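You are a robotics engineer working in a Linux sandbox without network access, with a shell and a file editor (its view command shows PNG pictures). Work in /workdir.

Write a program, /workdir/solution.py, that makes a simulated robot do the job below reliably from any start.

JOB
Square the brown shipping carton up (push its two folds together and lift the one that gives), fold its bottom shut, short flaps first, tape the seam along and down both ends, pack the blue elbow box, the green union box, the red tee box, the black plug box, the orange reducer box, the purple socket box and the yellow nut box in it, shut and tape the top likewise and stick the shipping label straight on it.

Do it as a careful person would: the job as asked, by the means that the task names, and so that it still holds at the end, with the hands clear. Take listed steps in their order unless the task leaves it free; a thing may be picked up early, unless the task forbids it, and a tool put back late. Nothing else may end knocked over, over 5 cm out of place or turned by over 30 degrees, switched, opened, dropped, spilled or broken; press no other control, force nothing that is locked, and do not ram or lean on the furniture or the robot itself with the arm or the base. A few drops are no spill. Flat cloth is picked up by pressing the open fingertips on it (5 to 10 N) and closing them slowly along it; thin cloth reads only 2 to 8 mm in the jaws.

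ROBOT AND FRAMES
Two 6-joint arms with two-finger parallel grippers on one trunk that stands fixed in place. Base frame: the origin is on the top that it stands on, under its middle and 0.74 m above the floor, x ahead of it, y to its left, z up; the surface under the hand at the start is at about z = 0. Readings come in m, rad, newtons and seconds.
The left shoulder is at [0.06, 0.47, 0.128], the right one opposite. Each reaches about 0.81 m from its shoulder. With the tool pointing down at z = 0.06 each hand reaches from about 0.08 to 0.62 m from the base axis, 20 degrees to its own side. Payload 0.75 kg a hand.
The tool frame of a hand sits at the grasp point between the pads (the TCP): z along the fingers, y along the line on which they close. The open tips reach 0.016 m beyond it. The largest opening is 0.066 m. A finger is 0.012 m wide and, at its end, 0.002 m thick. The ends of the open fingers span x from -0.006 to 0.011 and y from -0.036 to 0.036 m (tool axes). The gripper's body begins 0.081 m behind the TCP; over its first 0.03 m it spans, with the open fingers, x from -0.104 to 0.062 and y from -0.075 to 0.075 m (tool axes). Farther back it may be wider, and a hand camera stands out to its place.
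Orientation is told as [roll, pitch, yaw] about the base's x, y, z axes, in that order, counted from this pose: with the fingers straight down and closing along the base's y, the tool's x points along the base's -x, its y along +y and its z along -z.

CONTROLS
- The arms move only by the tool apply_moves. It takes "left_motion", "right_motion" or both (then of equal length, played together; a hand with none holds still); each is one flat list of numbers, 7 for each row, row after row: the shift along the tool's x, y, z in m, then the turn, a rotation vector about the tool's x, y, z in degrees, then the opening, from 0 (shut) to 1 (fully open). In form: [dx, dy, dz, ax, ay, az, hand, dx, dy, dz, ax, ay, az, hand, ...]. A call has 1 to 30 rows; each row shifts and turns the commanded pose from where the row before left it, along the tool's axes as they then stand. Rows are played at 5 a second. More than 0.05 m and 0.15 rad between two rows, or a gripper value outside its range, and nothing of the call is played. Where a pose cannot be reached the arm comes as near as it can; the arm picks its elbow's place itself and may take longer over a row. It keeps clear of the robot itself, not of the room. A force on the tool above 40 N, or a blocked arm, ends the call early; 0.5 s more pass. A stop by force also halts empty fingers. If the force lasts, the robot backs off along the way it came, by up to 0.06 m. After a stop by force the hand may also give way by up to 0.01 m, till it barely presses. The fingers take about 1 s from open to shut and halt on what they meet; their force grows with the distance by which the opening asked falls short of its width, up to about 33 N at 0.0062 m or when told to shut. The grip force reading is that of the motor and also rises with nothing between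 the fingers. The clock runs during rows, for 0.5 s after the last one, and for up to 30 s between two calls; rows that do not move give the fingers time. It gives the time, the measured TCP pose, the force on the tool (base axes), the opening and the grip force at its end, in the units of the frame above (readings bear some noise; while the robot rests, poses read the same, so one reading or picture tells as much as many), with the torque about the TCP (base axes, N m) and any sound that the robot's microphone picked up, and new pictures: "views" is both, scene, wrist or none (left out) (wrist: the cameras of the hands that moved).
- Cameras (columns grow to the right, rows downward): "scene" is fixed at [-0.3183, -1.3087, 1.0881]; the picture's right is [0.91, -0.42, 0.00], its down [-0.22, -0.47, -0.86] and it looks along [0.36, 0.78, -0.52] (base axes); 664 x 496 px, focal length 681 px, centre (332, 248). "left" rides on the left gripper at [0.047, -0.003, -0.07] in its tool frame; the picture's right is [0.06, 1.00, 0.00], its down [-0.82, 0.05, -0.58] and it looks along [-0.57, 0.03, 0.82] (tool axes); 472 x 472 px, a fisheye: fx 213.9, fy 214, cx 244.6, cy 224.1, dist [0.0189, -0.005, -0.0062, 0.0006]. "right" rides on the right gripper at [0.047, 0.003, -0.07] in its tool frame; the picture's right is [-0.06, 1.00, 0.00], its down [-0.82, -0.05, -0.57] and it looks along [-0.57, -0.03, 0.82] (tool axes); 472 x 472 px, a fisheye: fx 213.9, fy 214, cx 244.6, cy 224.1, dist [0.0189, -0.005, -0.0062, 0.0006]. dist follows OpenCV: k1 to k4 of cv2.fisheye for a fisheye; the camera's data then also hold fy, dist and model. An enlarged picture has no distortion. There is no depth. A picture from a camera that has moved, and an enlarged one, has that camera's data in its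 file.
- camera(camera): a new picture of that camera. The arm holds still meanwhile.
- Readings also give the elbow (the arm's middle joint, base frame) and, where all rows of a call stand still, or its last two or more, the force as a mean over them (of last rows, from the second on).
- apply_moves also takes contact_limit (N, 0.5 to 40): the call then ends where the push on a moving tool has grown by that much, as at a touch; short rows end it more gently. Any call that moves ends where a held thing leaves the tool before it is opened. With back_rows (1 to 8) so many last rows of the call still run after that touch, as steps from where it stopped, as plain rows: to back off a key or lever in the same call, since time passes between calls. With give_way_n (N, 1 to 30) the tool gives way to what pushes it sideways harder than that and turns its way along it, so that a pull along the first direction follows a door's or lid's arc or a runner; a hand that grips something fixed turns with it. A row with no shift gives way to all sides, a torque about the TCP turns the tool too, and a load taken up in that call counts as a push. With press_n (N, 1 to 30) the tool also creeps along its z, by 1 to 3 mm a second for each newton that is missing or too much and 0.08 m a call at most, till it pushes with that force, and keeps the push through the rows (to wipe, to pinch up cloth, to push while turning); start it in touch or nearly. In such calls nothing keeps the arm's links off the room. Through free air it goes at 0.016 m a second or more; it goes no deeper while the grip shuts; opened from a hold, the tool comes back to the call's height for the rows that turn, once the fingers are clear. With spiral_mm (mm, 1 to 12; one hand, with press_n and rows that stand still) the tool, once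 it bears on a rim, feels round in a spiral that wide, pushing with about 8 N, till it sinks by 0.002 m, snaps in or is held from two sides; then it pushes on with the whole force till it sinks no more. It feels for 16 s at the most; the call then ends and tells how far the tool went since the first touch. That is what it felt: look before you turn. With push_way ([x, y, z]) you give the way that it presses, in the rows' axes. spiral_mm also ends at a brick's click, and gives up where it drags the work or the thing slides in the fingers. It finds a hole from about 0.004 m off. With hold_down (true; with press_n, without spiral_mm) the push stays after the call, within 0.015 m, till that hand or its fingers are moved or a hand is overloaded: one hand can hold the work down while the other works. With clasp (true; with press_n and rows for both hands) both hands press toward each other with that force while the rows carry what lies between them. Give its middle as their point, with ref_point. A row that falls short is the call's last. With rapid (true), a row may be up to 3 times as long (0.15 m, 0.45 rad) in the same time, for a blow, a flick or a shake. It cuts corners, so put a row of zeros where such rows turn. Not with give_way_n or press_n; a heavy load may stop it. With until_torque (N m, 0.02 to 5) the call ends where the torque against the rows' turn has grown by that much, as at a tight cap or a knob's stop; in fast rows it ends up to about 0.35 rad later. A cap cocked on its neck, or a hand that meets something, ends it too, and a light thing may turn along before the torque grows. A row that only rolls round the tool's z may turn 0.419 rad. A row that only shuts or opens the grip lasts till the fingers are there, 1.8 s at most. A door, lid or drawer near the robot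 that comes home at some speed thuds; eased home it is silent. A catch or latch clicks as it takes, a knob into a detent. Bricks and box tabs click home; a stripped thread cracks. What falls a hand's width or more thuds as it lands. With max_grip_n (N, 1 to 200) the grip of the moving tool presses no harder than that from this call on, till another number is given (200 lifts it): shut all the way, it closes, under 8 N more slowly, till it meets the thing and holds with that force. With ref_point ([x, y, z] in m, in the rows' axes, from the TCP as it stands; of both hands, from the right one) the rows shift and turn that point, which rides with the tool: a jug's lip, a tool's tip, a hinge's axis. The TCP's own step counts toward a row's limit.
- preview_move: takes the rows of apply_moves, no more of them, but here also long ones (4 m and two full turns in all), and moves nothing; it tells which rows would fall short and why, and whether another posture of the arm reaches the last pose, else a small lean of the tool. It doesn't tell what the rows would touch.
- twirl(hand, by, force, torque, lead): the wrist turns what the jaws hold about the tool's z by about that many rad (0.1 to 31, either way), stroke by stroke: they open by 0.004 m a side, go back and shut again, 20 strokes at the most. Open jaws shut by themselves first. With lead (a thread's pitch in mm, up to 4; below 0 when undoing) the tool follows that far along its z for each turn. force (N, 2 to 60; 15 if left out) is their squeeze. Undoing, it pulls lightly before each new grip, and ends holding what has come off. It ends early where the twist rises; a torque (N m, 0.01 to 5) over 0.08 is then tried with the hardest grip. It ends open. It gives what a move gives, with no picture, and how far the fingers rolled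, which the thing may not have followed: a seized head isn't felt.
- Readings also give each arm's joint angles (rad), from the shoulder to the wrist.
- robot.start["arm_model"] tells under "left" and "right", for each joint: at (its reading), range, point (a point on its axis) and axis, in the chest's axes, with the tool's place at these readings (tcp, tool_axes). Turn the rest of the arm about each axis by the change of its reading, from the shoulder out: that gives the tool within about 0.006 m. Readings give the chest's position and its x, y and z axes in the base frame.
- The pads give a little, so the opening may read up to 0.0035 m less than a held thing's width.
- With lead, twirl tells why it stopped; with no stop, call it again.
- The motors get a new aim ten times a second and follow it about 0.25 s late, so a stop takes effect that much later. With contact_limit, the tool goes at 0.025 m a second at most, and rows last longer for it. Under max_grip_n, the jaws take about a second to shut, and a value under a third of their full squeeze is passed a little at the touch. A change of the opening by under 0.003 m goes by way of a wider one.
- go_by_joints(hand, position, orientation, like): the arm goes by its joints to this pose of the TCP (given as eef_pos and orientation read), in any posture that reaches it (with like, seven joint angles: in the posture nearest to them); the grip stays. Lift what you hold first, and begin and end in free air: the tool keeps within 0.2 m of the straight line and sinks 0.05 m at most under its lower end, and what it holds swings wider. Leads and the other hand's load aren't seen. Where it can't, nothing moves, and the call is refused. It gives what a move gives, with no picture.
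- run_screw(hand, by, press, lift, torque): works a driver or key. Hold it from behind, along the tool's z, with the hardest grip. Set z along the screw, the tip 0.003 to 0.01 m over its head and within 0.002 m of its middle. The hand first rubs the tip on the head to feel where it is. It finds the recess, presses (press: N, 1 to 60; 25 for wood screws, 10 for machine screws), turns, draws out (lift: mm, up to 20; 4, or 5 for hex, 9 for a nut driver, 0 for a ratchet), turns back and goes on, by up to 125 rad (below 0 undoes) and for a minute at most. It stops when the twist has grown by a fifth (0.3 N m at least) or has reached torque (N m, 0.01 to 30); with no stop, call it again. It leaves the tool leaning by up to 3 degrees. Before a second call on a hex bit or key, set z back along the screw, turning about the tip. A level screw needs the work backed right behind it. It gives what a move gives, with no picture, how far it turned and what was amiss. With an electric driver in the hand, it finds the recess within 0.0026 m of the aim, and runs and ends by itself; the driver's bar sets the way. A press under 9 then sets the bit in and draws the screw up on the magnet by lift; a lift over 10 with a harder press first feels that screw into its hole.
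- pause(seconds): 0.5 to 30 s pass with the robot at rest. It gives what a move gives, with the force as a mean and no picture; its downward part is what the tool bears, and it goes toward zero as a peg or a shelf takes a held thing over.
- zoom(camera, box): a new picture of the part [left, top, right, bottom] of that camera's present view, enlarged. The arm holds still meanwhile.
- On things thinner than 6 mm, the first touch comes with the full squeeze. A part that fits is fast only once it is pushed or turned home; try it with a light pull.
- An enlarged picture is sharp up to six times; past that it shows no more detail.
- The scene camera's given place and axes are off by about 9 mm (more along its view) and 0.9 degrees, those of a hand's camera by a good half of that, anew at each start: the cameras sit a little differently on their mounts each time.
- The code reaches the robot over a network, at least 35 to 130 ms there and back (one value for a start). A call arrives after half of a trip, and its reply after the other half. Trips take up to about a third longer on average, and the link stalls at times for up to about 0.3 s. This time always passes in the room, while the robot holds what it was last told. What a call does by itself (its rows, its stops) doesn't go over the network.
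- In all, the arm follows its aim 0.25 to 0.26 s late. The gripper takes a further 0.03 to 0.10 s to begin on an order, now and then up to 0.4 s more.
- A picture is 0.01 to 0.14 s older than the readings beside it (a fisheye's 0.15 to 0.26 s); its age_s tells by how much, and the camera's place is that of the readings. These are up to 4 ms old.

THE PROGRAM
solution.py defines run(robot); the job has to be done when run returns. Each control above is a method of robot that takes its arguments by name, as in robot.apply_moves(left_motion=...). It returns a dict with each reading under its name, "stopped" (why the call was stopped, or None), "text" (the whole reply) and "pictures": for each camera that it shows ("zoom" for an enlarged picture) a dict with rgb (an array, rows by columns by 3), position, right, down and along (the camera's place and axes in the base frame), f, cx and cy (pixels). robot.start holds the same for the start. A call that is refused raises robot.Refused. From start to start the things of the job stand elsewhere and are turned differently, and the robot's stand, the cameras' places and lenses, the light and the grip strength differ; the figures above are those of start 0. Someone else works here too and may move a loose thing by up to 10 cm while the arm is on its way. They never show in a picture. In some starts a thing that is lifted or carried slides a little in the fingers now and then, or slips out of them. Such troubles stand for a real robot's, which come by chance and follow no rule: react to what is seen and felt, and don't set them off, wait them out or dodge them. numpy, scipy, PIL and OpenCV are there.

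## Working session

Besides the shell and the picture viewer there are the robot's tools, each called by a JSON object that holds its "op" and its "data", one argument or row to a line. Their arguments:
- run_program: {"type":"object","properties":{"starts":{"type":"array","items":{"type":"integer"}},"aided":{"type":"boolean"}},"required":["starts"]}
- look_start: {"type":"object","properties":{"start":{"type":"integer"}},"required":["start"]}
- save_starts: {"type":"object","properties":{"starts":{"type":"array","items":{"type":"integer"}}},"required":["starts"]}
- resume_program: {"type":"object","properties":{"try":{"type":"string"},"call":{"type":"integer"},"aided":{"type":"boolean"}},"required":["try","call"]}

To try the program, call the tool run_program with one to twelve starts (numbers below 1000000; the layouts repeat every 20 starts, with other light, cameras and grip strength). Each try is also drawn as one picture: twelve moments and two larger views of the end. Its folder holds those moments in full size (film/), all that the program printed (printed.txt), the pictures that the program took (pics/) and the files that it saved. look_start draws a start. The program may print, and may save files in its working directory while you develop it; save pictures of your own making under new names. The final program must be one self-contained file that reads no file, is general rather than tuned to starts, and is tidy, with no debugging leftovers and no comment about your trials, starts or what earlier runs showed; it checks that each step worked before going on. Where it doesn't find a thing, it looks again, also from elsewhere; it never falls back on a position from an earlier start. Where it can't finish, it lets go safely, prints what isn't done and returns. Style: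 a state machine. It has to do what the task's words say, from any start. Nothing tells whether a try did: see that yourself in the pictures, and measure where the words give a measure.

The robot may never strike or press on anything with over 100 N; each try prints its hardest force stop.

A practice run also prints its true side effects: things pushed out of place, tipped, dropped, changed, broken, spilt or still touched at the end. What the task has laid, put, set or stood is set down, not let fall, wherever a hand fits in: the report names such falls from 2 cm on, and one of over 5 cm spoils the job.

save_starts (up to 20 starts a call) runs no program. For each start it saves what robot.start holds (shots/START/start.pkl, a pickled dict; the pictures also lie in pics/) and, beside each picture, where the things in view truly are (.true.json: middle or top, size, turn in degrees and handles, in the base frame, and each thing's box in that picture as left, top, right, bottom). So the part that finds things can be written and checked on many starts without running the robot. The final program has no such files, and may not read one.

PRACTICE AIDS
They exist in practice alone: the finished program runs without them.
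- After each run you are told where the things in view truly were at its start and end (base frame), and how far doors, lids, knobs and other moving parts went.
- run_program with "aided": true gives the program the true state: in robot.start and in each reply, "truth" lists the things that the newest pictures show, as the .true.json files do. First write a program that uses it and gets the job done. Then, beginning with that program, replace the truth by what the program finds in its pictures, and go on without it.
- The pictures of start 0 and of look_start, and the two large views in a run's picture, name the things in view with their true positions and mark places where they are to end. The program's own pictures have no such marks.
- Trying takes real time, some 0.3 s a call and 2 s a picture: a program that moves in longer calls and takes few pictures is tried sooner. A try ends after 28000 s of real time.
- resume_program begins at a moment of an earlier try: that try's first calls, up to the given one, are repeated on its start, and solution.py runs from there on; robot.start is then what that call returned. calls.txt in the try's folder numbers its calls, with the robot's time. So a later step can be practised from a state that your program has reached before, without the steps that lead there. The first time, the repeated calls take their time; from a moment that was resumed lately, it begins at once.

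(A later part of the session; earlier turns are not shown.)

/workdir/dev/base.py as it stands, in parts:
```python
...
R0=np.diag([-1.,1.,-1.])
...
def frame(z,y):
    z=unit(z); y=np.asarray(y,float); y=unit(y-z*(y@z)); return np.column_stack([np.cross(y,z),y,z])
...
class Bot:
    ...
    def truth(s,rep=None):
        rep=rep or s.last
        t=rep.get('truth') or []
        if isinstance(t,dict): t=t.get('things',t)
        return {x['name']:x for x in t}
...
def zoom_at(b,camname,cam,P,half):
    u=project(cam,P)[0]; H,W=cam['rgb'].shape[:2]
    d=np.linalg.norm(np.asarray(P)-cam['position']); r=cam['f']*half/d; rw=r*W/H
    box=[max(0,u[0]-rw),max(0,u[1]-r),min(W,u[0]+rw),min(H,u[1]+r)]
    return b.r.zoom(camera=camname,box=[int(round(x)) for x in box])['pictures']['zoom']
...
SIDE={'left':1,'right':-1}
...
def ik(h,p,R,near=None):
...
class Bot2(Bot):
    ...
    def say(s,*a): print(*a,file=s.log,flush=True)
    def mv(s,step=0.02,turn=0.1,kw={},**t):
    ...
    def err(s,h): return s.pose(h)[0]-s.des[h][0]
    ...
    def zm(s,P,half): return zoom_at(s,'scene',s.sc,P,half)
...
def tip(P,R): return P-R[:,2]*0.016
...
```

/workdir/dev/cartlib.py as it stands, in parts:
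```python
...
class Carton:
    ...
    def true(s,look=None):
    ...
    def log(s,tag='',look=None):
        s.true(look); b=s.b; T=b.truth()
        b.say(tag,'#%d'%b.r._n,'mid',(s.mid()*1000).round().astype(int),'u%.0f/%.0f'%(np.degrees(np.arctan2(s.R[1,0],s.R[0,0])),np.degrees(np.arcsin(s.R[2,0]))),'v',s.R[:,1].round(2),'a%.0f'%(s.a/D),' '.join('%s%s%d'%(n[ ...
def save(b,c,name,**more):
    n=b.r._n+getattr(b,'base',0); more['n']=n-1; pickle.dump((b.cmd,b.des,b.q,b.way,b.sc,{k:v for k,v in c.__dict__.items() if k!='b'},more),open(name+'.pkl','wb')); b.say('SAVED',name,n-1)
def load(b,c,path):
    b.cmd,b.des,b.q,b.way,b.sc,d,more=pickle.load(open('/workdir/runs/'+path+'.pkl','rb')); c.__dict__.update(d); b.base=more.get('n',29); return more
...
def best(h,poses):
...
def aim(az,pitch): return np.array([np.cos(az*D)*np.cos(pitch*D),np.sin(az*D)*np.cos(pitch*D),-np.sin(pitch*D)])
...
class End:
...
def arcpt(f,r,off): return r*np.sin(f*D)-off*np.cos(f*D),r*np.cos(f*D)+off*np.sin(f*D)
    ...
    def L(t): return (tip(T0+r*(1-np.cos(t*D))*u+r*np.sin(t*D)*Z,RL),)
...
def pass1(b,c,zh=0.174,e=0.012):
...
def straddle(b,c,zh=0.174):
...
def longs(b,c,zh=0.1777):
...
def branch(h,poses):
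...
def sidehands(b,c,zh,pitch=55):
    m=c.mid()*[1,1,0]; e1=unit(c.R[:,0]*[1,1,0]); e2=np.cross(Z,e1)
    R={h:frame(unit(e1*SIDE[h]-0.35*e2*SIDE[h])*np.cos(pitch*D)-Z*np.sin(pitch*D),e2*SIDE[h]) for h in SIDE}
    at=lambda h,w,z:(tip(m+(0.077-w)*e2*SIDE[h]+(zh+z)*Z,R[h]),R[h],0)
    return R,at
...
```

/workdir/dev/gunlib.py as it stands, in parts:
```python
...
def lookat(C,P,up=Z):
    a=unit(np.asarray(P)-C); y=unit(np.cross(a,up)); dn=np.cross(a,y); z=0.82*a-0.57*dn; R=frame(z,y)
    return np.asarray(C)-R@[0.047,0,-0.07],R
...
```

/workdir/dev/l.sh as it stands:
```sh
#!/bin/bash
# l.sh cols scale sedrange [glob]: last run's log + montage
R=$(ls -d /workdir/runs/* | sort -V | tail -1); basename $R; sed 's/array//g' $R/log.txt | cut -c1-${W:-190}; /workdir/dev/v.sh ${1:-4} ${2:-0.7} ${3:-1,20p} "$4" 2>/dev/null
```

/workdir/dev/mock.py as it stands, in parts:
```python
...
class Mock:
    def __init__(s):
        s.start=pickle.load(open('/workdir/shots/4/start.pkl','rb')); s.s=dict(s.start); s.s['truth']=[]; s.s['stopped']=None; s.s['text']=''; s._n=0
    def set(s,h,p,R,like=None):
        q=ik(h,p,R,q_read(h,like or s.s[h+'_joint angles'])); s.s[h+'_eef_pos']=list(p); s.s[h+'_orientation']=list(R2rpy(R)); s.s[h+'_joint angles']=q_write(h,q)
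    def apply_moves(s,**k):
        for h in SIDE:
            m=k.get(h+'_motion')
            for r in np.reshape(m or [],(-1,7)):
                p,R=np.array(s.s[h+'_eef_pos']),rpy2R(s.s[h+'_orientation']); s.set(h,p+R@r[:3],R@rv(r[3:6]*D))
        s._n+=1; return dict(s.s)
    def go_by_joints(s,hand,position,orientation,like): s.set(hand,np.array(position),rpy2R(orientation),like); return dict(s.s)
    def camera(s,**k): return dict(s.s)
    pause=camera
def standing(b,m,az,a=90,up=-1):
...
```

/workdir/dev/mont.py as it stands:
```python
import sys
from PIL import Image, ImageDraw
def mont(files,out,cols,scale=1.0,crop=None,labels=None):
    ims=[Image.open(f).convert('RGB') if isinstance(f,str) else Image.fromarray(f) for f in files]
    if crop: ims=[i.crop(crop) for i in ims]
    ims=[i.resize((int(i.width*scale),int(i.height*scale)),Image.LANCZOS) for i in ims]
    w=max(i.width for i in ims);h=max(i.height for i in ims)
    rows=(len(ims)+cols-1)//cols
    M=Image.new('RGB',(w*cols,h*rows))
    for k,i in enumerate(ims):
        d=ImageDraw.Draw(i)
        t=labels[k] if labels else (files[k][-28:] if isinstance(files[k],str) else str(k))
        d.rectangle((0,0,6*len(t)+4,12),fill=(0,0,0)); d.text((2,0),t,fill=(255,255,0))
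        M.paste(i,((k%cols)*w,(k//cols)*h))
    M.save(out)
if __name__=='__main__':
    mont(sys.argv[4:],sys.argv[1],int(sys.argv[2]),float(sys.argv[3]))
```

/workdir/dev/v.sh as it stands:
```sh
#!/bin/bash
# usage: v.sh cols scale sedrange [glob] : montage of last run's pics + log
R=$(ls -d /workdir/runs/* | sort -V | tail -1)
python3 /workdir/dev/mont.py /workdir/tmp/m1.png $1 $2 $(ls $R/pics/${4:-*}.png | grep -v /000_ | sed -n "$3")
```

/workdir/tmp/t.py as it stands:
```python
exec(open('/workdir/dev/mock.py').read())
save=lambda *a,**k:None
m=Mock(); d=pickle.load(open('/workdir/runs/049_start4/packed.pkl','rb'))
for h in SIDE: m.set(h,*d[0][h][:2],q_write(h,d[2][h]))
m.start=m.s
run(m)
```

{"op": "resume_program", "data": {
  "try": "049_start4",
  "call": 193,
  "aided": true
}}

```text
start 4: the program crashed; ended at 459 s after 17 calls; force stops 1, the hardest at 40 N; side effects: order carton left top is still touched; order carton right top is still touched; picture: runs/051_start4/film.png
truly, at the start (base frame, m): brown shipping carton middle [0.308, 0.052, 0.002], turned -83.0 degrees; blue elbow box middle [0.357, 0.365, 0.018], turned 173.0 degrees; brown shipping carton inside top [0.263, 0.047, 0.079], turned -83.0 degrees; green union box middle [0.259, 0.45, 0.018], turned -59.0 degrees; red tee box middle [0.125, 0.249, 0.018], turned -162.0 degrees; black plug box middle [0.062, 0.328, 0.018], turned -2.0 degrees; orange reducer box middle [0.221, 0.338, 0.018], turned -26.0 degrees; purple socket box middle [0.484, 0.371, 0.018], turned -23.0 degrees; yellow nut box middle [0.349, 0.243, 0.018], turned 74.0 degrees; shipping label middle [0.102, -0.268, 0.075], turned -58.0 degrees; red tape gun middle [0.375, -0.471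, 0.029], turned -7.0 degrees; label feeder middle [0.124, -0.254, 0.038], turned -58.0 degrees; brown shipping carton right wall middle [0.329, -0.132, 0.004], turned to 2.0 degrees (shut 90.0, open 0.0); brown shipping carton right top flap middle [0.413, -0.122, 0.004], turned to -0.0 degrees (shut 90.0, open 0.0); brown shipping carton right bottom flap middle [0.245, -0.141, 0.004], turned to -0.0 degrees (shut 90.0, open 0.0); brown shipping carton back wall middle [0.325, -0.097, 0.011], turned to 178.0 degrees (shut 90.0, open 0.0)
truly, at the end (base frame, m): brown shipping carton middle [0.365, 0.05, 0.052], turned -34.0 degrees; blue elbow box middle [0.326, -0.059, 0.024], turned -124.0 degrees; brown shipping carton inside top [0.322, -0.013, 0.008], turned -34.0 degrees; green union box middle [0.319, 0.027, 0.024], turned -123.0 degrees; red tee box middle [0.125, 0.249, 0.018], turned -162.0 degrees; black plug box middle [0.062, 0.328, 0.018], turned -2.0 degrees; orange reducer box middle [0.282, -0.032, 0.024], turned 58.0 degrees; purple socket box middle [0.365, 0.001, 0.06], turned -123.0 degrees; yellow nut box middle [0.368, 0.009, 0.024], turned 57.0 degrees; shipping label middle [0.102, -0.268, 0.075], turned -58.0 degrees; brown shipping carton left top flap middle [0.231, 0.048, 0.137], turned to 2.4 degrees (shut 90.0, open 0.0); brown shipping carton right top flap middle [0.414, -0.075, 0.137], turned to 2.4 degrees (shut 90.0, open 0.0); brown shipping carton left wall middle [0.229, 0.049, 0.052], turned to 90.0 degrees (shut 90.0, open 0.0); brown shipping carton right wall middle [0.415, -0.076, 0.052], turned to 90.0 degrees (shut 90.0, open 0.0); brown shipping carton front top flap middle [0.364, 0.049, 0.141], turned to 3.1 degrees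 (shut 90.0, open 0.0); brown shipping carton back top flap middle [0.281, -0.075, 0.141], turned to 3.9 degrees (shut 90.0, open 0.0)
truly, parts that move: brown shipping carton right wall turns from 90 (shut) to 0 (open) degrees: 2 at the start, 2 to 90 on the way, 90 at the end; brown shipping carton right top flap turns from 90 (shut) to 0 (open) degrees: -0 at the start, -0 to 2.4 on the way, 2.4 at the end; brown shipping carton right bottom flap turns from 90 (shut) to 0 (open) degrees: -0 at the start, -0 to -0 on the way, -0 at the end; brown shipping carton back wall turns from 90 (shut) to 0 (open) degrees: 178 at the start, 90 to 178 on the way, 90 at the end; brown shipping carton left top flap turns from 90 (shut) to 0 (open) degrees: 1.4 at the start, 1.4 to 2.4 on the way, 2.4 at the end; brown shipping carton front top flap turns from 90 (shut) to 0 (open) degrees: -46.4 at the start, -46.4 to 20.2 on the way, 3.1 at the end; brown shipping carton back top flap turns from 90 (shut) to 0 (open) degrees: -46.9 at the start, -46.9 to 20.2 on the way, 3.9 at the end; brown shipping carton front bottom flap turns from 90 (shut) to 0 (open) degrees: 90 at the start, 90 to 90 on the way, 90 at the end
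STOP stopped in row 4 (left hand): the force on the tool passed its limit at 40 N (the readings are from after the stop); the commanded pose is now the measured one
Traceback (most recent call last):
  File "solution.py", line 519, in run
    unsplay(b,c,23); save(b,c,'unsplayed'); pass1(b,c,0.099); straddle(b,c,0.099); save(b,c,'straddled'); longs(b,c,0.1025); save(b,c,'topshut')
                                            ~~~~~^^^^^^^^^^^
  File "solution.py", line 333, in pass1
    b.mv(**{h:[short(h,f) for f in fs] for h in SIDE},step=0.01); c.log(fs[-1],'scene' if fs[-1]==92 else None)
    ~~~~^^^^^^^^^^^^^^^^^^^^^^^^^^^^^^^^^^^^^^^^^^^^^^^^^^^^^^^^
  File "solution.py", line 149, in mv
    r=s.play(out,**kw)
  File "solution.py", line 104, in _p
    def _p(s,ways,**kw): _check(s,ways); return _play(s,ways,**kw)
                                                ~~~~~^^^^^^^^^^^^^
  File "solution.py", line 208, in _play
    r=_play1(s,ways,**kw); assert not r['stopped']; return r
                                  ^^^^^^^^^^^^^^^^
AssertionError
```

```bash
cd /workdir; W=160 dev/l.sh 5 0.55 '3,16p' | grep -v jgo | sed 's/v \[[^]]*\]//; s/[bflr]B[0-9]* //g'
```

```text
051_start4
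 #2 mid [307  10  52] u-48/-0  a90 bT-46 fT-46 | l[ 1  1 -1] F[ 11 -18   7] r[-3 -4  2] F[0 0 0] 
0.4414327049100314 [-0.6522  0.134   1.5643 -0.3629  0.9295  0.3817]
0.39999999999999997 [ 0.9688 -0.1279  1.8796  0.5722  1.1025 -1.4699]
out #7 mid [307  10  52] u-48/-0  a90 bT-46 fT-46 | l[ 3 -1  0] F[ 3 -3  6] r[-1 -1 -1] F[3 0 6] 
0 #8 mid [307  10  52] u-48/-0  a90 | l[4 2 1] F[ 5 -1 -4] r[-1 -2  1] F[-10 -12  -1] 
23 #9 mid [307  10  52] u-48/-0  a90 bT20 fT20 | l[5 1 2] F[4 0 8] r[-1 -2  0] F[-10 -11   1] 
off #11 mid [307  10  52] u-48/-0  a90 bT3 fT3 | l[2 1 0] F[ 0  0 -8] r[-1 -3 -1] F[ 1  1 -8] 
SAVED unsplayed 203
left 0.08016097100820208
right 0.39999999999999997
30 #17 mid [311  -4  52] u-39/-0  a90 bT3 fT3 lT2 rT2 | l[-16   0  -2] F[-24  28   0] r[ 28 -23   0] F[32 -2  3] 
```

View /workdir/tmp/m1.png

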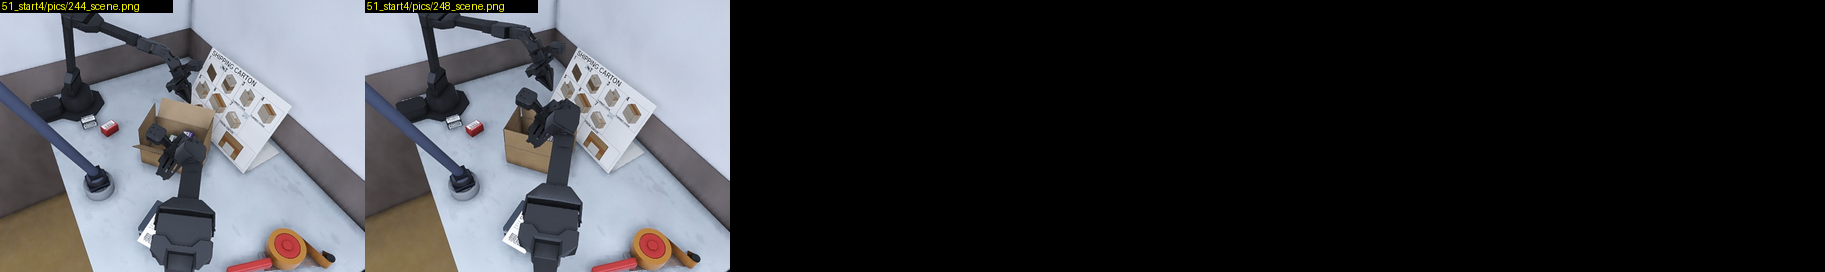

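```bash
cd /workdir; cat > dev/e27.py <<'EOF'
def run(robot):
    b=Bot2(robot); c=Carton(b); load(b,c,'049_start4/packed'); c.log('','scene'); Bot2.hop=Bot2.hop2
    R,at=sidehands(b,c,0.1025); lf=lambda h,f,off=0.004:at(h,*arcpt(f,0.06,off))
    b.mv(left=[(None,None,0)],right=[(None,None,0)])
    for h in SIDE: mg,q=branch(h,[at(h,-0.08,0.1),lf(h,20)]); b.hop2(h,*at(h,-0.08,0.11)[:2],q)
    b.mv(**{h:[at(h,-0.08,0.035)] for h in SIDE}); c.log('out','scene')
    for top in (-30,-20,-10,-3,4):
        b.mv(**{h:[lf(h,f) for f in np.linspace(-50,top,4)] for h in SIDE},step=0.01); c.log(top)
        b.mv(**{h:[lf(h,-35),lf(h,-55)] for h in SIDE},step=0.015); c.log('rest')
        if c.flap['front top']>-7: break
    b.mv(**{h:[at(h,-0.05,0.13)] for h in SIDE},step=0.012); save(b,c,'unsplayed')
    pass1(b,c,0.099); straddle(b,c,0.099); save(b,c,'straddled'); longs(b,c,0.1025); save(b,c,'topshut')
EOF
cat dev/base.py dev/cartlib.py dev/gunlib.py dev/e27.py > solution.py
```

```text
(no output)
```

{"op": "resume_program", "data": {
  "try": "049_start4",
  "call": 193,
  "aided": true
}}

```text
start 4: the program crashed; ended at 516 s after 47 calls; force stops 1, the hardest at 40 N; side effects: order carton back is still touched; order carton front top is still touched; picture: runs/052_start4/film.png
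truly, at the start (base frame, m): brown shipping carton middle [0.308, 0.052, 0.002], turned -83.0 degrees; blue elbow box middle [0.357, 0.365, 0.018], turned 173.0 degrees; brown shipping carton inside top [0.263, 0.047, 0.079], turned -83.0 degrees; green union box middle [0.259, 0.45, 0.018], turned -59.0 degrees; red tee box middle [0.125, 0.249, 0.018], turned -162.0 degrees; black plug box middle [0.062, 0.328, 0.018], turned -2.0 degrees; orange reducer box middle [0.221, 0.338, 0.018], turned -26.0 degrees; purple socket box middle [0.484, 0.371, 0.018], turned -23.0 degrees; yellow nut box middle [0.349, 0.243, 0.018], turned 74.0 degrees; shipping label middle [0.102, -0.268, 0.075], turned -58.0 degrees; red tape gun middle [0.375, -0.471, 0.029], turned -7.0 degrees; label feeder middle [0.124, -0.254, 0.038], turned -58.0 degrees; brown shipping carton right wall middle [0.329, -0.132, 0.004], turned to 2.0 degrees (shut 90.0, open 0.0); brown shipping carton right top flap middle [0.413, -0.122, 0.004], turned to -0.0 degrees (shut 90.0, open 0.0); brown shipping carton right bottom flap middle [0.245, -0.141, 0.004], turned to -0.0 degrees (shut 90.0, open 0.0); brown shipping carton back wall middle [0.325, -0.097, 0.011], turned to 178.0 degrees (shut 90.0, open 0.0)
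truly, at the end (base frame, m): brown shipping carton middle [0.381, -0.021, 0.052], turned -53.0 degrees; blue elbow box middle [0.308, -0.11, 0.024], turned -143.0 degrees; brown shipping carton inside top [0.319, -0.066, 0.008], turned -53.0 degrees; green union box middle [0.329, -0.028, 0.024], turned -143.0 degrees; red tee box middle [0.125, 0.249, 0.018], turned -162.0 degrees; black plug box middle [0.062, 0.328, 0.018], turned -2.0 degrees; orange reducer box middle [0.275, -0.072, 0.024], turned 38.0 degrees; purple socket box middle [0.363, -0.067, 0.06], turned -144.0 degrees; yellow nut box middle [0.369, -0.06, 0.024], turned 37.0 degrees; shipping label middle [0.102, -0.268, 0.075], turned -58.0 degrees; brown shipping carton back top flap middle [0.25, -0.118, 0.14], turned to -13.5 degrees (shut 90.0, open 0.0); brown shipping carton back wall middle [0.257, -0.112, 0.052], turned to 90.0 degrees (shut 90.0, open 0.0); brown shipping carton front top flap middle [0.379, -0.022, 0.141], turned to 3.6 degrees (shut 90.0, open 0.0); brown shipping carton back bottom flap middle [0.288, -0.09, 0.002], turned to 90.0 degrees (shut 90.0, open 0.0); brown shipping carton right top flap middle [0.37, -0.134, 0.126], turned to 46.2 degrees (shut 90.0, open 0.0); brown shipping carton left top flap middle [0.269, 0.001, 0.126], turned to 46.0 degrees (shut 90.0, open 0.0)
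truly, parts that move: brown shipping carton right wall turns from 90 (shut) to 0 (open) degrees: 2 at the start, 2 to 90 on the way, 90 at the end; brown shipping carton right top flap turns from 90 (shut) to 0 (open) degrees: -0 at the start, -0 to 86.2 on the way, 46.2 at the end; brown shipping carton right bottom flap turns from 90 (shut) to 0 (open) degrees: -0 at the start, -0 to -0 on the way, -0 at the end; brown shipping carton back wall turns from 90 (shut) to 0 (open) degrees: 178 at the start, 90 to 178 on the way, 90 at the end; brown shipping carton left top flap turns from 90 (shut) to 0 (open) degrees: 1.4 at the start, 1.4 to 92.5 on the way, 46 at the end; brown shipping carton front top flap turns from 90 (shut) to 0 (open) degrees: -46.4 at the start, -46.4 to 4.2 on the way, 3.6 at the end; brown shipping carton back top flap turns from 90 (shut) to 0 (open) degrees: -46.9 at the start, -46.9 to 3.2 on the way, -13.5 at the end; brown shipping carton front bottom flap turns from 90 (shut) to 0 (open) degrees: 90 at the start, 90 to 90 on the way, 90 at the end
STOP stopped in row 4 (left hand): the force on the tool passed its limit at 40 N (the readings are from after the stop); the commanded pose is now the measured one
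Traceback (most recent call last):
  File "solution.py", line 528, in run
    pass1(b,c,0.099); straddle(b,c,0.099); save(b,c,'straddled'); longs(b,c,0.1025); save(b,c,'topshut')
                                                                  ~~~~~^^^^^^^^^^^^
  File "solution.py", line 360, in longs
    b.mv(left=[lf('left',f) for f in fs],step=0.008); c.log(fs[-1])
    ~~~~^^^^^^^^^^^^^^^^^^^^^^^^^^^^^^^^^^^^^^^^^^^^
  File "solution.py", line 149, in mv
    r=s.play(out,**kw)
  File "solution.py", line 104, in _p
    def _p(s,ways,**kw): _check(s,ways); return _play(s,ways,**kw)
                                                ~~~~~^^^^^^^^^^^^^
  File "solution.py", line 208, in _play
    r=_play1(s,ways,**kw); assert not r['stopped']; return r
                                  ^^^^^^^^^^^^^^^^
AssertionError
```

```bash
cd /workdir; W=160 dev/l.sh 5 0.55 '3,16p' | grep -v jgo | sed 's/v \[[^]]*\]//; s/[bflr]B[0-9]* //g'
```

```text
052_start4
 #2 mid [307  10  52] u-48/-0  a90 bT-46 fT-46 | l[ 1  1 -1] F[ 11 -18   7] r[-3 -4  2] F[0 0 0] 
out #7 mid [307  10  52] u-48/-0  a90 bT-46 fT-46 | l[ 3  0 -1] F[ 3 -3  6] r[-1 -1 -1] F[ 3 -1  6] 
-30 #8 mid [308  10  52] u-48/0  a90 bT-22 fT-22 | l[5 3 3] F[ 2  3 -6] r[-2 -2  0] F[-11 -11  -1] 
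rest #9 mid [308  10  52] u-48/0  a90 bT-33 fT-31 | l[4 1 0] F[ 3 -2  7] r[-1 -1  1] F[ 8 10  3] 
-20 #10 mid [308  10  52] u-48/0  a90 bT-15 fT-12 | l[ 4  2 -2] F[ 3  2 -9] r[-2 -3 -1] F[-10 -10  -4] 
rest #11 mid [308  10  52] u-48/0  a90 bT-31 fT-28 | l[ 1  1 -1] F[ 1 -1  6] r[ 0 -1 -1] F[ 9 11  0] 
-10 #12 mid [308  10  52] u-48/0  a90 bT-7 fT-4 | l[ 3  1 -2] F[ 1  3 -9] r[-1 -3 -2] F[-10 -11  -5] 
rest #13 mid [308  10  52] u-48/0  a90 bT-23 fT-21 | l[ 1  0 -1] F[ 2 -2  6] r[-1 -1 -1] F[ 9 11  1] 
-3 #14 mid [308  10  52] u-48/0  a90 bT-2 | l[ 2  2 -2] F[  1   3 -10] r[-2 -2 -2] F[-11 -11  -4] 
rest #15 mid [308  10  52] u-48/0  a90 bT-18 fT-16 | l[ 1  1 -1] F[ 2 -2  6] r[ 0 -1 -2] F[10 11  0] 
4 #16 mid [308  10  52] u-48/0  a90 bT3 fT4 | l[5 2 1] F[ 6 -3 -4] r[-2 -3 -2] F[-11 -12  -5] 
rest #17 mid [308  10  52] u-48/0  a90 bT-13 fT-13 | l[ 0  0 -2] F[ 1 -2  6] r[-1 -1 -1] F[ 9 12  0] 
SAVED unsplayed 210
left 0.08026694794310008
right 0.39999999999999997
30 #24 mid [308  10  52] u-48/0  a90 bT-13 fT-13 lT27 rT18 | l[-1  0  0] F[-9 14 -1] r[ 3 -6  1] F[18  6  2] 
60 #25 mid [308  10  52] u-48/0  a90 bT-13 fT-13 lT57 rT44 | l[-1  0  0] F[-9 15  0] r[ 1 -2  4] F[ 4 -2  9] 
92 #27 mid [308  10  52] u-48/0  a90 bT-13 fT-13 lT92 rT77 | l[-1 -1  2] F[-2 -3  9] r[-4  2  5] F[2 2 9] 
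back #28 mid [308  10  52] u-48/0  a90 bT-13 fT-13 lT46 rT37 | l[ 1  0 -2] F[  7 -12   2] r[-1 -2 -1] F[-4 -3 -6] 
left 0.069846986182408 1.0
right 0.39999999999999997 1.0
down #34 mid [312 -52  52] u-55/0  a90 bT-13 fT-23 lT46 rT86 | l[0 2 1] F[-3  2  2] r[-2 -1  1] F[3 0 6] 
dw #35 mid [312 -61  52] u-52/0  a90 bT-13 fT-23 lT46 rT84 | l[ 2  2 -2] F[-3 13  1] r[-3 -1  1] F[-13 -10   0] 
R44 #36 mid [312 -61  52] u-52/0  a90 bT-13 fT-23 lT46 rT84 | l[ 1  1 -1] F[-4 11  1] r[-3 -1  1] F[-14 -11   1] 
R58 #37 mid [312 -61  52] u-51/0  a90 bT-13 fT-27 lT46 rT70 | l[ 1  0 -1] F[-2 12  1] r[-2 -3  0] F[-14 -13   1] 
R75 #38 mid [313 -61  52] u-51/0  a90 bT-13 fT-34 lT46 rT52 | l[ 1  0 -1] F[-3  9  0] r[ 0 -2 -2] F[-12 -14   1] 
R95 #39 mid [314 -62  52] u-51/-0  a90 bT-13 fT-32 lT46 rT61 | l[ 1 -1 -1] F[-2  9  1] r[-1 -2  2] F[-7 -8  4] 
off #41 mid [314 -61  52] u-51/-0  a90 bT-13 fT-23 lT46 rT46 | l[ 1  0 -1] F[ 3  0 -8] r[-1 -2 -1] F[-1  1 -7] 
SAVED straddled 233
0.6604925406675983
0.35203243913087445
brace #46 mid [315 -63  52] u-51/0  a90 bT-13 fT-8 lT46 rT46 | l[ 6  2 21] F[ 16 -10  12] r[-6 -3 -4] F[-16 -14   1] 
30 #47 mid [316 -62  52] u-52/-0  a90 bT-13 fT3 lT46 rT46 | l[19 11 28] F[17  1 15] r[-5 -2 -3] F[-15 -12   1] 
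```

View /workdir/tmp/m1.png

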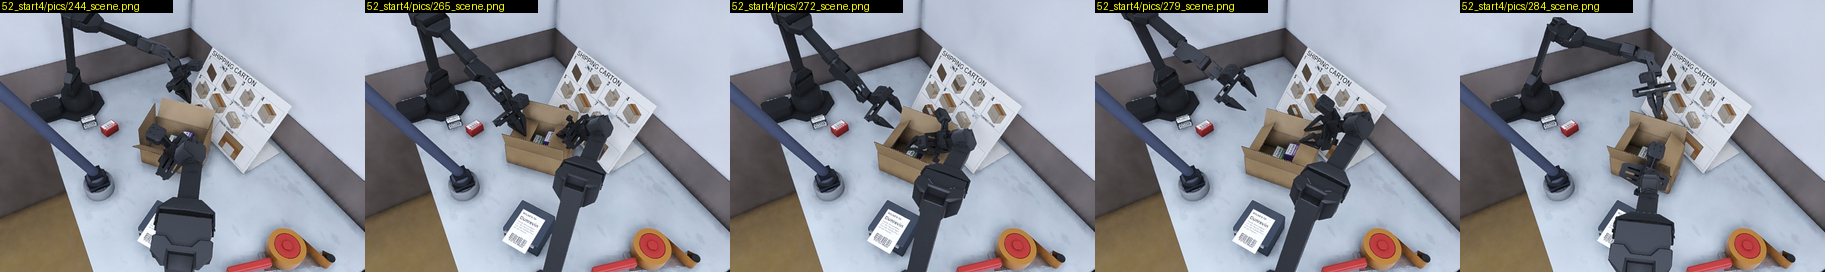

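```bash
cd /workdir
python3 - <<'EOF'
import json,glob,numpy as np
for s in range(20):
    T={}
    for f in glob.glob(f'shots/{s}/pics/*.true.json'):
        t=json.load(open(f)); t=t.get('things',t) if isinstance(t,dict) else t
        for x in t: T[x['name']]=x
    if s==4:
        for n in ('shipping label','label feeder'): print(T[n])
    g=lambda n:(T[n]['centre'][:2],T[n]['yaw']) if n in T else None
    print(s,'lab',g('shipping label'),'leaf',g('carton leaflet'),'cart',g('brown shipping carton'),'gun',g('red tape gun'))
EOF
ls runs/046_start4/pics | tail -5; grep -l zoom runs/00[1-4]*/calls.txt
```

```text
0 lab ([0.268, -0.219], -90.0) leaf None cart ([0.282, 0.129], -74.0) gun ([0.382, -0.39], -13.0)
1 lab ([0.297, -0.29], -74.0) leaf ([0.547, -0.044], -93.0) cart ([0.18, 0.066], -86.0) gun None
2 lab ([0.34, -0.22], -94.0) leaf None cart ([0.307, 0.112], -79.0) gun ([0.337, -0.429], 22.0)
3 lab ([0.227, -0.267], -106.0) leaf None cart ([0.335, 0.054], -92.0) gun None
{'name': 'shipping label', 'centre': [0.102, -0.268, 0.075], 'size': [0.076, 0.114, 0.0], 'yaw': -58.0, 'tilt': 0, 'foot_top_z': [0.075, 0.076]}
{'name': 'label feeder', 'centre': [0.124, -0.254, 0.038], 'size': [0.12, 0.118, 0.075], 'yaw': -58.0, 'tilt': 0, 'foot_top_z': [0.0, 0.075]}
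4 lab ([0.102, -0.268], -58.0) leaf None cart ([0.308, 0.052], -83.0) gun ([0.375, -0.471], -7.0)
5 lab ([0.322, -0.246], -90.0) leaf None cart ([0.374, 0.078], -87.0) gun ([0.351, -0.431], 7.0)
6 lab ([0.237, -0.243], -84.0) leaf None cart ([0.349, 0.099], -98.0) gun ([0.355, -0.391], 1.0)
7 lab ([0.214, -0.229], -85.0) leaf None cart ([0.316, 0.112], -82.0) gun ([0.377, -0.402], 4.0)
8 lab ([0.272, -0.227], -84.0) leaf None cart ([0.359, 0.103], -95.0) gun None
9 lab ([0.255, -0.223], -104.0) leaf None cart ([0.369, 0.089], -98.0) gun ([0.357, -0.44], -7.0)
10 lab ([0.243, -0.218], -113.0) leaf None cart ([0.381, 0.106], -90.0) gun ([0.361, -0.424], 5.0)
11 lab ([0.372, -0.276], -101.0) leaf None cart ([0.348, 0.081], -84.0) gun ([0.455, -0.487], 1.0)
12 lab ([0.307, -0.234], -88.0) leaf None cart ([0.364, 0.108], -90.0) gun ([0.329, -0.403], 11.0)
13 lab ([0.225, -0.235], -81.0) leaf None cart ([0.344, 0.11], -91.0) gun None
14 lab ([0.343, -0.231], -89.0) leaf None cart ([0.33, 0.108], -102.0) gun ([0.343, -0.409], 3.0)
15 lab ([0.323, -0.283], -77.0) leaf None cart ([0.235, 0.057], -111.0) gun None
16 lab ([0.285, -0.166], -96.0) leaf None cart ([0.372, 0.179], -106.0) gun ([0.327, -0.381], 15.0)
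17 lab ([0.35, -0.241], -89.0) leaf None cart ([0.337, 0.093], -91.0) gun None
18 lab ([0.33, -0.223], -85.0) leaf None cart ([0.332, 0.102], -83.0) gun ([0.465, -0.431], -5.0)
19 lab ([0.174, -0.283], -78.0) leaf None cart ([0.295, 0.059], -95.0) gun ([0.465, -0.364], 20.0)
135_zoom.png
140_zoom.json
140_zoom.png
141_scene.json
141_scene.png
runs/002_start2/calls.txt
runs/003_start2/calls.txt
runs/004_start4/calls.txt
```

```bash
cd /workdir; ls runs/002_start2/pics/*.png runs/003_start2/pics/*.png runs/004_start4/pics/*.png | tr '\n' ' '; python3 dev/mont.py tmp/m1.png 5 0.5 $(ls runs/002_start2/pics/*zoom.png runs/003_start2/pics/*zoom.png runs/004_start4/pics/*zoom.png | head -20)
```

```text
runs/002_start2/pics/000_left.png runs/002_start2/pics/000_right.png runs/002_start2/pics/000_scene.png runs/002_start2/pics/001_zoom.png runs/002_start2/pics/002_zoom.png runs/002_start2/pics/004_right.png runs/002_start2/pics/005_zoom.png runs/003_start2/pics/000_left.png runs/003_start2/pics/000_right.png runs/003_start2/pics/000_scene.png runs/003_start2/pics/005_right.png runs/003_start2/pics/006_zoom.png runs/003_start2/pics/009_right.png runs/003_start2/pics/010_zoom.png runs/003_start2/pics/012_right.png runs/003_start2/pics/013_zoom.png runs/003_start2/pics/015_right.png runs/003_start2/pics/016_zoom.png runs/003_start2/pics/019_right.png runs/003_start2/pics/020_zoom.png runs/003_start2/pics/022_right.png runs/003_start2/pics/023_zoom.png runs/003_start2/pics/024_zoom.png runs/003_start2/pics/025_zoom.png runs/003_start2/pics/026_zoom.png runs/004_start4/pics/000_left.png runs/004_start4/pics/000_right.png runs/004_start4/pics/000_scene.png runs/004_start4/pics/015_zoom.png runs/004_start4/pics/018_scene.png runs/004_start4/pics/020_scene.png runs/004_start4/pics/022_scene.png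 runs/004_start4/pics/024_scene.png runs/004_start4/pics/026_scene.png runs/004_start4/pics/028_scene.png runs/004_start4/pics/030_scene.png runs/004_start4/pics/032_scene.png runs/004_start4/pics/034_scene.png runs/004_start4/pics/036_scene.png 
```

View /workdir/tmp/m1.png

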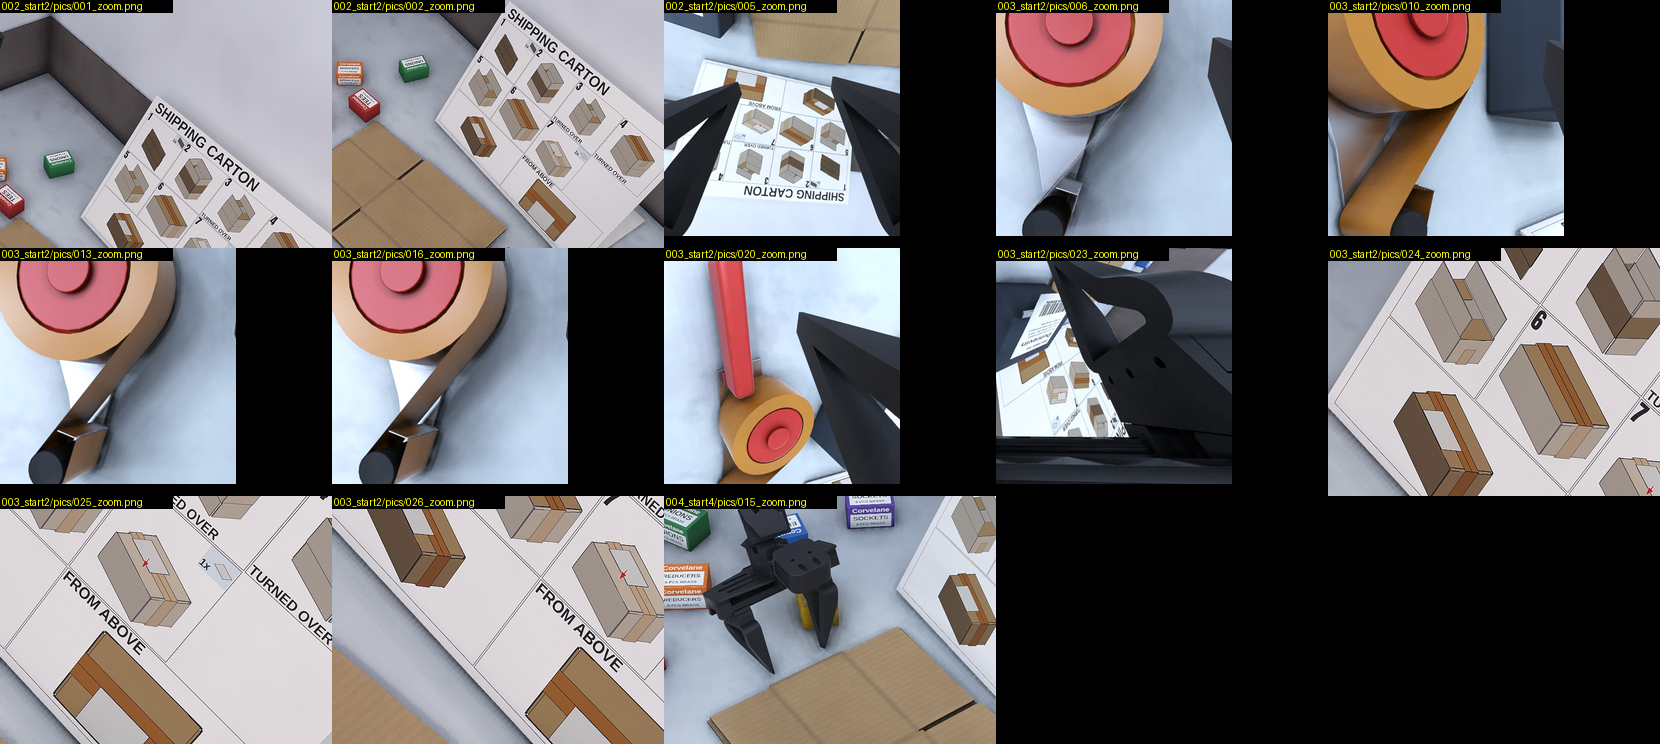

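```bash
cd /workdir; cat > dev/e28.py <<'EOF'
def llog(b,tag,P=None,cam='scene'):
    T=b.truth(b.zm(P,0.11)) if False else None
    if P is not None: b.last=b.r.camera(camera=cam); T=b.truth(); b.zm(P,0.11)
    T=b.truth(); L=T.get('shipping label')
    b.say(tag,'#%d'%b.r._n,L and (L['centre'],L['yaw'],L['tilt'],L['foot_top_z']),(b.err('right')*1000).round(),(b.err('left')*1000).round(),b.last['right_width'],[l for l in b.last['text'].split('\n') if 'heard' in l])
def run(robot):
    b=Bot2(robot); c=Carton(b); load(b,c,'046_start4/taped'); c.log('','scene')
    d=aim(32,0); E=np.array([0.102,-0.268,0.075])-0.057*d; pt=25; z=aim(32,pt); R=frame(z,Z); G=E+0.016*d
    path=[(tip(G-0.05*d+0.06*Z,R),R),(tip(G-0.035*d,R),R),(tip(G,R),R)]
    mg,F,q=best('right',path); R=R@F; b.say(mg,q,F[0,0])
    b.mv(right=[(None,None,0.5)]); b.jgo('right',[ik('right',np.array([0.2,-0.36,0.27]),R0),ik('right',tip(G-0.02*d+0.15*Z,R),R,q)])
    b.mv(right=[(p,R) for p,_ in path[:2]]); llog(b,'pre',E); b.r.camera(camera='right')
    b.mv(right=[(path[2][0],),(None,None,0),(None,None,0)],step=0.01); llog(b,'pinched',E); b.r.camera(camera='right'); save(b,c,'pinched')
    for k,(x,h) in enumerate(((-0.005,0.015),(-0.02,0.03),(-0.04,0.05),(-0.04,0.09),(0,0.15))):
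        b.mv(right=[(tip(G+x*d+h*Z,R),)],step=0.008); llog(b,k,E+h*Z+0.03*d)
    b.r.camera(camera='right'); save(b,c,'peeled')
EOF
cat dev/base.py dev/cartlib.py dev/gunlib.py dev/e28.py > solution.py; sed -i 's#049_start4/packed#046_start4/taped#' tmp/t.py; sed -i 's/    pause=camera/    pause=camera\n    def zoom(s,**k): return {"pictures":{"zoom":None}}/' dev/mock.py; python3 tmp/t.py 2>&1 | tail
```

```text
0.15712216259713996 [ 2.8969 -0.2271  2.562  -0.722   1.7335 -2.1253] 1.0
jgo right 53 [ 0.    0.    0.   -0.01  0.01 -0.  ] 
pre #4 None [ 2.  0. -0.] [-3.  2.  8.] 0.066 []
pinched #5 None [1. 1. 1.] [-3.  2.  8.] 0.066 []
0 #6 None [-2. -0.  3.] [-3.  2.  8.] 0.066 []
1 #7 None [-2. -0.  3.] [-3.  2.  8.] 0.066 []
2 #8 None [-2. -1.  3.] [-3.  2.  8.] 0.066 []
3 #9 None [-2.  1.  5.] [-3.  2.  8.] 0.066 []
4 #10 None [ 1. -0.  5.] [-3.  2.  8.] 0.066 []
```

{"op": "resume_program", "data": {
  "try": "046_start4",
  "call": 113,
  "aided": true
}}

```text
start 4: the program crashed; ended at 262 s after 7 calls; force stops 0; side effects: none; picture: runs/053_start4/film.png
truly, at the start (base frame, m): brown shipping carton middle [0.308, 0.052, 0.002], turned -83.0 degrees; blue elbow box middle [0.357, 0.365, 0.018], turned 173.0 degrees; brown shipping carton inside top [0.263, 0.047, 0.079], turned -83.0 degrees; green union box middle [0.259, 0.45, 0.018], turned -59.0 degrees; red tee box middle [0.125, 0.249, 0.018], turned -162.0 degrees; black plug box middle [0.062, 0.328, 0.018], turned -2.0 degrees; orange reducer box middle [0.221, 0.338, 0.018], turned -26.0 degrees; purple socket box middle [0.484, 0.371, 0.018], turned -23.0 degrees; yellow nut box middle [0.349, 0.243, 0.018], turned 74.0 degrees; shipping label middle [0.102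, -0.268, 0.075], turned -58.0 degrees; red tape gun middle [0.375, -0.471, 0.029], turned -7.0 degrees; label feeder middle [0.124, -0.254, 0.038], turned -58.0 degrees; brown shipping carton right wall middle [0.329, -0.132, 0.004], turned to 2.0 degrees (shut 90.0, open 0.0); brown shipping carton right top flap middle [0.413, -0.122, 0.004], turned to -0.0 degrees (shut 90.0, open 0.0); brown shipping carton right bottom flap middle [0.245, -0.141, 0.004], turned to -0.0 degrees (shut 90.0, open 0.0); brown shipping carton back wall middle [0.325, -0.097, 0.011], turned to 178.0 degrees (shut 90.0, open 0.0)
truly, at the end (base frame, m): brown shipping carton middle [0.214, -0.1, 0.127], turned -62.0 degrees; blue elbow box middle [0.357, 0.365, 0.018], turned 173.0 degrees; brown shipping carton inside top [0.282, -0.064, 0.171], turned -62.0 degrees; green union box middle [0.259, 0.45, 0.018], turned -59.0 degrees; red tee box middle [0.125, 0.249, 0.018], turned -162.0 degrees; black plug box middle [0.062, 0.328, 0.018], turned -2.0 degrees; orange reducer box middle [0.221, 0.338, 0.018], turned -26.0 degrees; purple socket box middle [0.484, 0.371, 0.018], turned -23.0 degrees; yellow nut box middle [0.349, 0.243, 0.018], turned 74.0 degrees; shipping label middle [0.102, -0.268, 0.075], turned -58.0 degrees; label feeder middle [0.124, -0.254, 0.038], turned -58.0 degrees; brown shipping carton left wall middle [0.23, 0.035, 0.127], turned to 89.9 degrees (shut 90.0, open 0.0); brown shipping carton left bottom flap middle [0.248, 0.001, 0.173], turned to 89.9 degrees (shut 90.0, open 0.0); brown shipping carton left top flap middle [0.23, 0.035, 0.042], turned to 0.0 degrees (shut 90.0, open 0.0); brown shipping carton back bottom flap middle [0.317, -0.046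, 0.177], turned to 90.2 degrees (shut 90.0, open 0.0); brown shipping carton back wall middle [0.35, -0.028, 0.127], turned to 90.1 degrees (shut 90.0, open 0.0)
truly, parts that move: brown shipping carton right wall turns from 90 (shut) to 0 (open) degrees: 2 at the start, 2 to 89.9 on the way, 89.9 at the end; brown shipping carton right top flap turns from 90 (shut) to 0 (open) degrees: -0 at the start, -0 to -0 on the way, -0 at the end; brown shipping carton right bottom flap turns from 90 (shut) to 0 (open) degrees: -0 at the start, -0 to 89.9 on the way, 89.9 at the end; brown shipping carton back wall turns from 90 (shut) to 0 (open) degrees: 178 at the start, 90.1 to 178 on the way, 90.1 at the end; brown shipping carton left wall turns from 90 (shut) to 0 (open) degrees: 89.9 at the start, 89.9 to 89.9 on the way, 89.9 at the end; brown shipping carton left bottom flap turns from 90 (shut) to 0 (open) degrees: 89.9 at the start, 89.9 to 89.9 on the way, 89.9 at the end; brown shipping carton left top flap turns from 90 (shut) to 0 (open) degrees: 0 at the start, 0 to 0 on the way, 0 at the end; brown shipping carton back bottom flap turns from 90 (shut) to 0 (open) degrees: 90.2 at the start, 90.2 to 90.2 on the way, 90.2 at the end
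Traceback (most recent call last):
  File "solution.py", line 528, in run
    b.mv(right=[(p,R) for p,_ in path[:2]]); llog(b,'pre',E); b.r.camera(camera='right')
                                             ~~~~^^^^^^^^^^^
  File "solution.py", line 521, in llog
    b.say(tag,'#%d'%b.r._n,L and (L['centre'],L['yaw'],L['tilt'],L['foot_top_z']),(b.err('right')*1000).round(),(b.err('left')*1000).round(),b.last['right_width'],[l for l in b.last['text'].split('\n') if 'heard' in l])
                                                                                   ~~~~~^^^^^^^^^
  File "solution.py", line 159, in err
    def err(s,h): return s.pose(h)[0]-s.des[h][0]
                         ~~~~~~^^^
  File "solution.py", line 20, in pose
    def pose(s,h): return np.array(s.last[h+'_eef_pos']),rpy2R(s.last[h+'_orientation'])
                                   ~~~~~~^^^^^^^^^^^^^^
KeyError: 'right_eef_pos'
```

```bash
cd /workdir; W=200 dev/l.sh 1 1 '1p' | grep -v jgo; R=$(ls -d runs/* | sort -V | tail -1); python3 dev/mont.py tmp/m1.png 4 0.6 $(ls $R/pics/*.png | grep -v scene | tail -10)
```

```text
053_start4
 #2 mid [282 -64 127] u-62/-0 v [-0.  0. -1.] a90 lB89 rB89 | l[-2  1  0] F[ 7 -2 -3] r[ 1  0 -1] F[10  4  5] 
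0.15712216259713996 [ 2.8969 -0.2271  2.562  -0.722   1.7335 -2.1253] 1.0
```

View /workdir/tmp/m1.png

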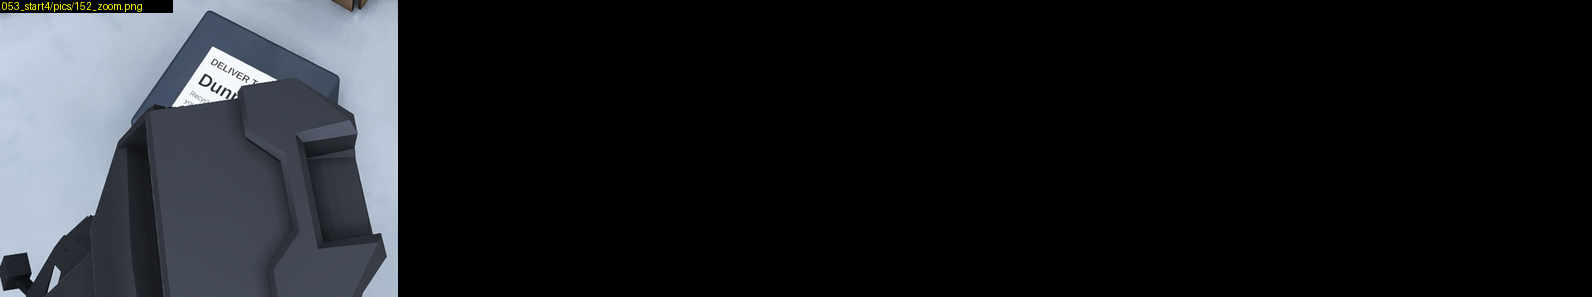

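```bash
cd /workdir; python3 - <<'EOF'
s=open('dev/e28.py').read()
i=s.index("    T=b.truth(b.zm"); j=s.index("    b.say(tag")
s=s[:i]+"""    r=b.r.camera(camera='left'); zoom_at(b,'left',r['pictures']['left'],P,0.09); L=b.truth(r).get('shipping label') or b.truth().get('shipping label')
"""+s[j:]
s=s.replace("    b.mv(right=[(None,None,0.5)]);","    b.mv(left=[(None,None,1)]); b.hop2('left',*lookat(np.array([0.13,0.04,0.27]),E-0.1*Z),b.q['left'])\n    b.mv(right=[(None,None,0.5)]);")
open('dev/e28.py','w').write(s)
EOF
cat dev/base.py dev/cartlib.py dev/gunlib.py dev/e28.py > solution.py; sed -i 's/    def camera(s,\*\*k): return dict(s.s)/    def camera(s,**k): return dict(s.s,pictures=s.start["pictures"])/' dev/mock.py; python3 tmp/t.py 2>&1 | tail -4
```

```text
1 #9 None [-2. -0.  3.] [-0. -3.  6.] 0.066 []
2 #10 None [-2. -1.  3.] [-0. -3.  6.] 0.066 []
3 #11 None [-2.  1.  5.] [-0. -3.  6.] 0.066 []
4 #12 None [ 1. -0.  5.] [-0. -3.  6.] 0.066 []
```

{"op": "resume_program", "data": {
  "try": "046_start4",
  "call": 113,
  "aided": true
}}

```text
start 4: the program ran to its end; ended at 277 s after 30 calls; force stops 0; side effects: none; picture: runs/054_start4/film.png
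truly, at the start (base frame, m): brown shipping carton middle [0.308, 0.052, 0.002], turned -83.0 degrees; blue elbow box middle [0.357, 0.365, 0.018], turned 173.0 degrees; brown shipping carton inside top [0.263, 0.047, 0.079], turned -83.0 degrees; green union box middle [0.259, 0.45, 0.018], turned -59.0 degrees; red tee box middle [0.125, 0.249, 0.018], turned -162.0 degrees; black plug box middle [0.062, 0.328, 0.018], turned -2.0 degrees; orange reducer box middle [0.221, 0.338, 0.018], turned -26.0 degrees; purple socket box middle [0.484, 0.371, 0.018], turned -23.0 degrees; yellow nut box middle [0.349, 0.243, 0.018], turned 74.0 degrees; shipping label middle [0.102, -0.268, 0.075], turned -58.0 degrees; red tape gun middle [0.375, -0.471, 0.029], turned -7.0 degrees; label feeder middle [0.124, -0.254, 0.038], turned -58.0 degrees; brown shipping carton right wall middle [0.329, -0.132, 0.004], turned to 2.0 degrees (shut 90.0, open 0.0); brown shipping carton right top flap middle [0.413, -0.122, 0.004], turned to -0.0 degrees (shut 90.0, open 0.0); brown shipping carton right bottom flap middle [0.245, -0.141, 0.004], turned to -0.0 degrees (shut 90.0, open 0.0); brown shipping carton back wall middle [0.325, -0.097, 0.011], turned to 178.0 degrees (shut 90.0, open 0.0)
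truly, at the end (base frame, m): brown shipping carton middle [0.214, -0.1, 0.127], turned -62.0 degrees; blue elbow box middle [0.357, 0.365, 0.018], turned 173.0 degrees; brown shipping carton inside top [0.282, -0.064, 0.171], turned -62.0 degrees; green union box middle [0.259, 0.45, 0.018], turned -59.0 degrees; red tee box middle [0.125, 0.249, 0.018], turned -162.0 degrees; black plug box middle [0.062, 0.328, 0.018], turned -2.0 degrees; purple socket box middle [0.484, 0.371, 0.018], turned -23.0 degrees; yellow nut box middle [0.349, 0.243, 0.018], turned 74.0 degrees; shipping label middle [0.102, -0.268, 0.075], turned -58.0 degrees; brown shipping carton left bottom flap middle [0.248, 0.001, 0.173], turned to 89.9 degrees (shut 90.0, open 0.0); brown shipping carton front bottom flap middle [0.248, -0.082, 0.177], turned to 90.2 degrees (shut 90.0, open 0.0); brown shipping carton left wall middle [0.23, 0.035, 0.127], turned to 89.9 degrees (shut 90.0, open 0.0); label feeder middle [0.124, -0.254, 0.038], turned -58.0 degrees; brown shipping carton back bottom flap middle [0.317, -0.046, 0.177], turned to 90.2 degrees (shut 90.0, open 0.0); brown shipping carton front top flap middle [0.215, -0.099, 0.038], turned to 1.6 degrees (shut 90.0, open 0.0); brown shipping carton left top flap middle [0.23, 0.035, 0.042], turned to 0.0 degrees (shut 90.0, open 0.0)
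truly, parts that move: brown shipping carton right wall turns from 90 (shut) to 0 (open) degrees: 2 at the start, 2 to 89.9 on the way, 89.9 at the end; brown shipping carton right top flap turns from 90 (shut) to 0 (open) degrees: -0 at the start, -0 to -0 on the way, -0 at the end; brown shipping carton right bottom flap turns from 90 (shut) to 0 (open) degrees: -0 at the start, -0 to 89.9 on the way, 89.9 at the end; brown shipping carton back wall turns from 90 (shut) to 0 (open) degrees: 178 at the start, 178 to 178 on the way, 178 at the end; brown shipping carton left wall turns from 90 (shut) to 0 (open) degrees: 89.9 at the start, 89.9 to 89.9 on the way, 89.9 at the end; brown shipping carton left bottom flap turns from 90 (shut) to 0 (open) degrees: 89.9 at the start, 89.9 to 89.9 on the way, 89.9 at the end; brown shipping carton left top flap turns from 90 (shut) to 0 (open) degrees: 0 at the start, 0 to 0 on the way, 0 at the end; brown shipping carton front bottom flap turns from 90 (shut) to 0 (open) degrees: 90.2 at the start, 90.2 to 90.2 on the way, 90.2 at the end
```

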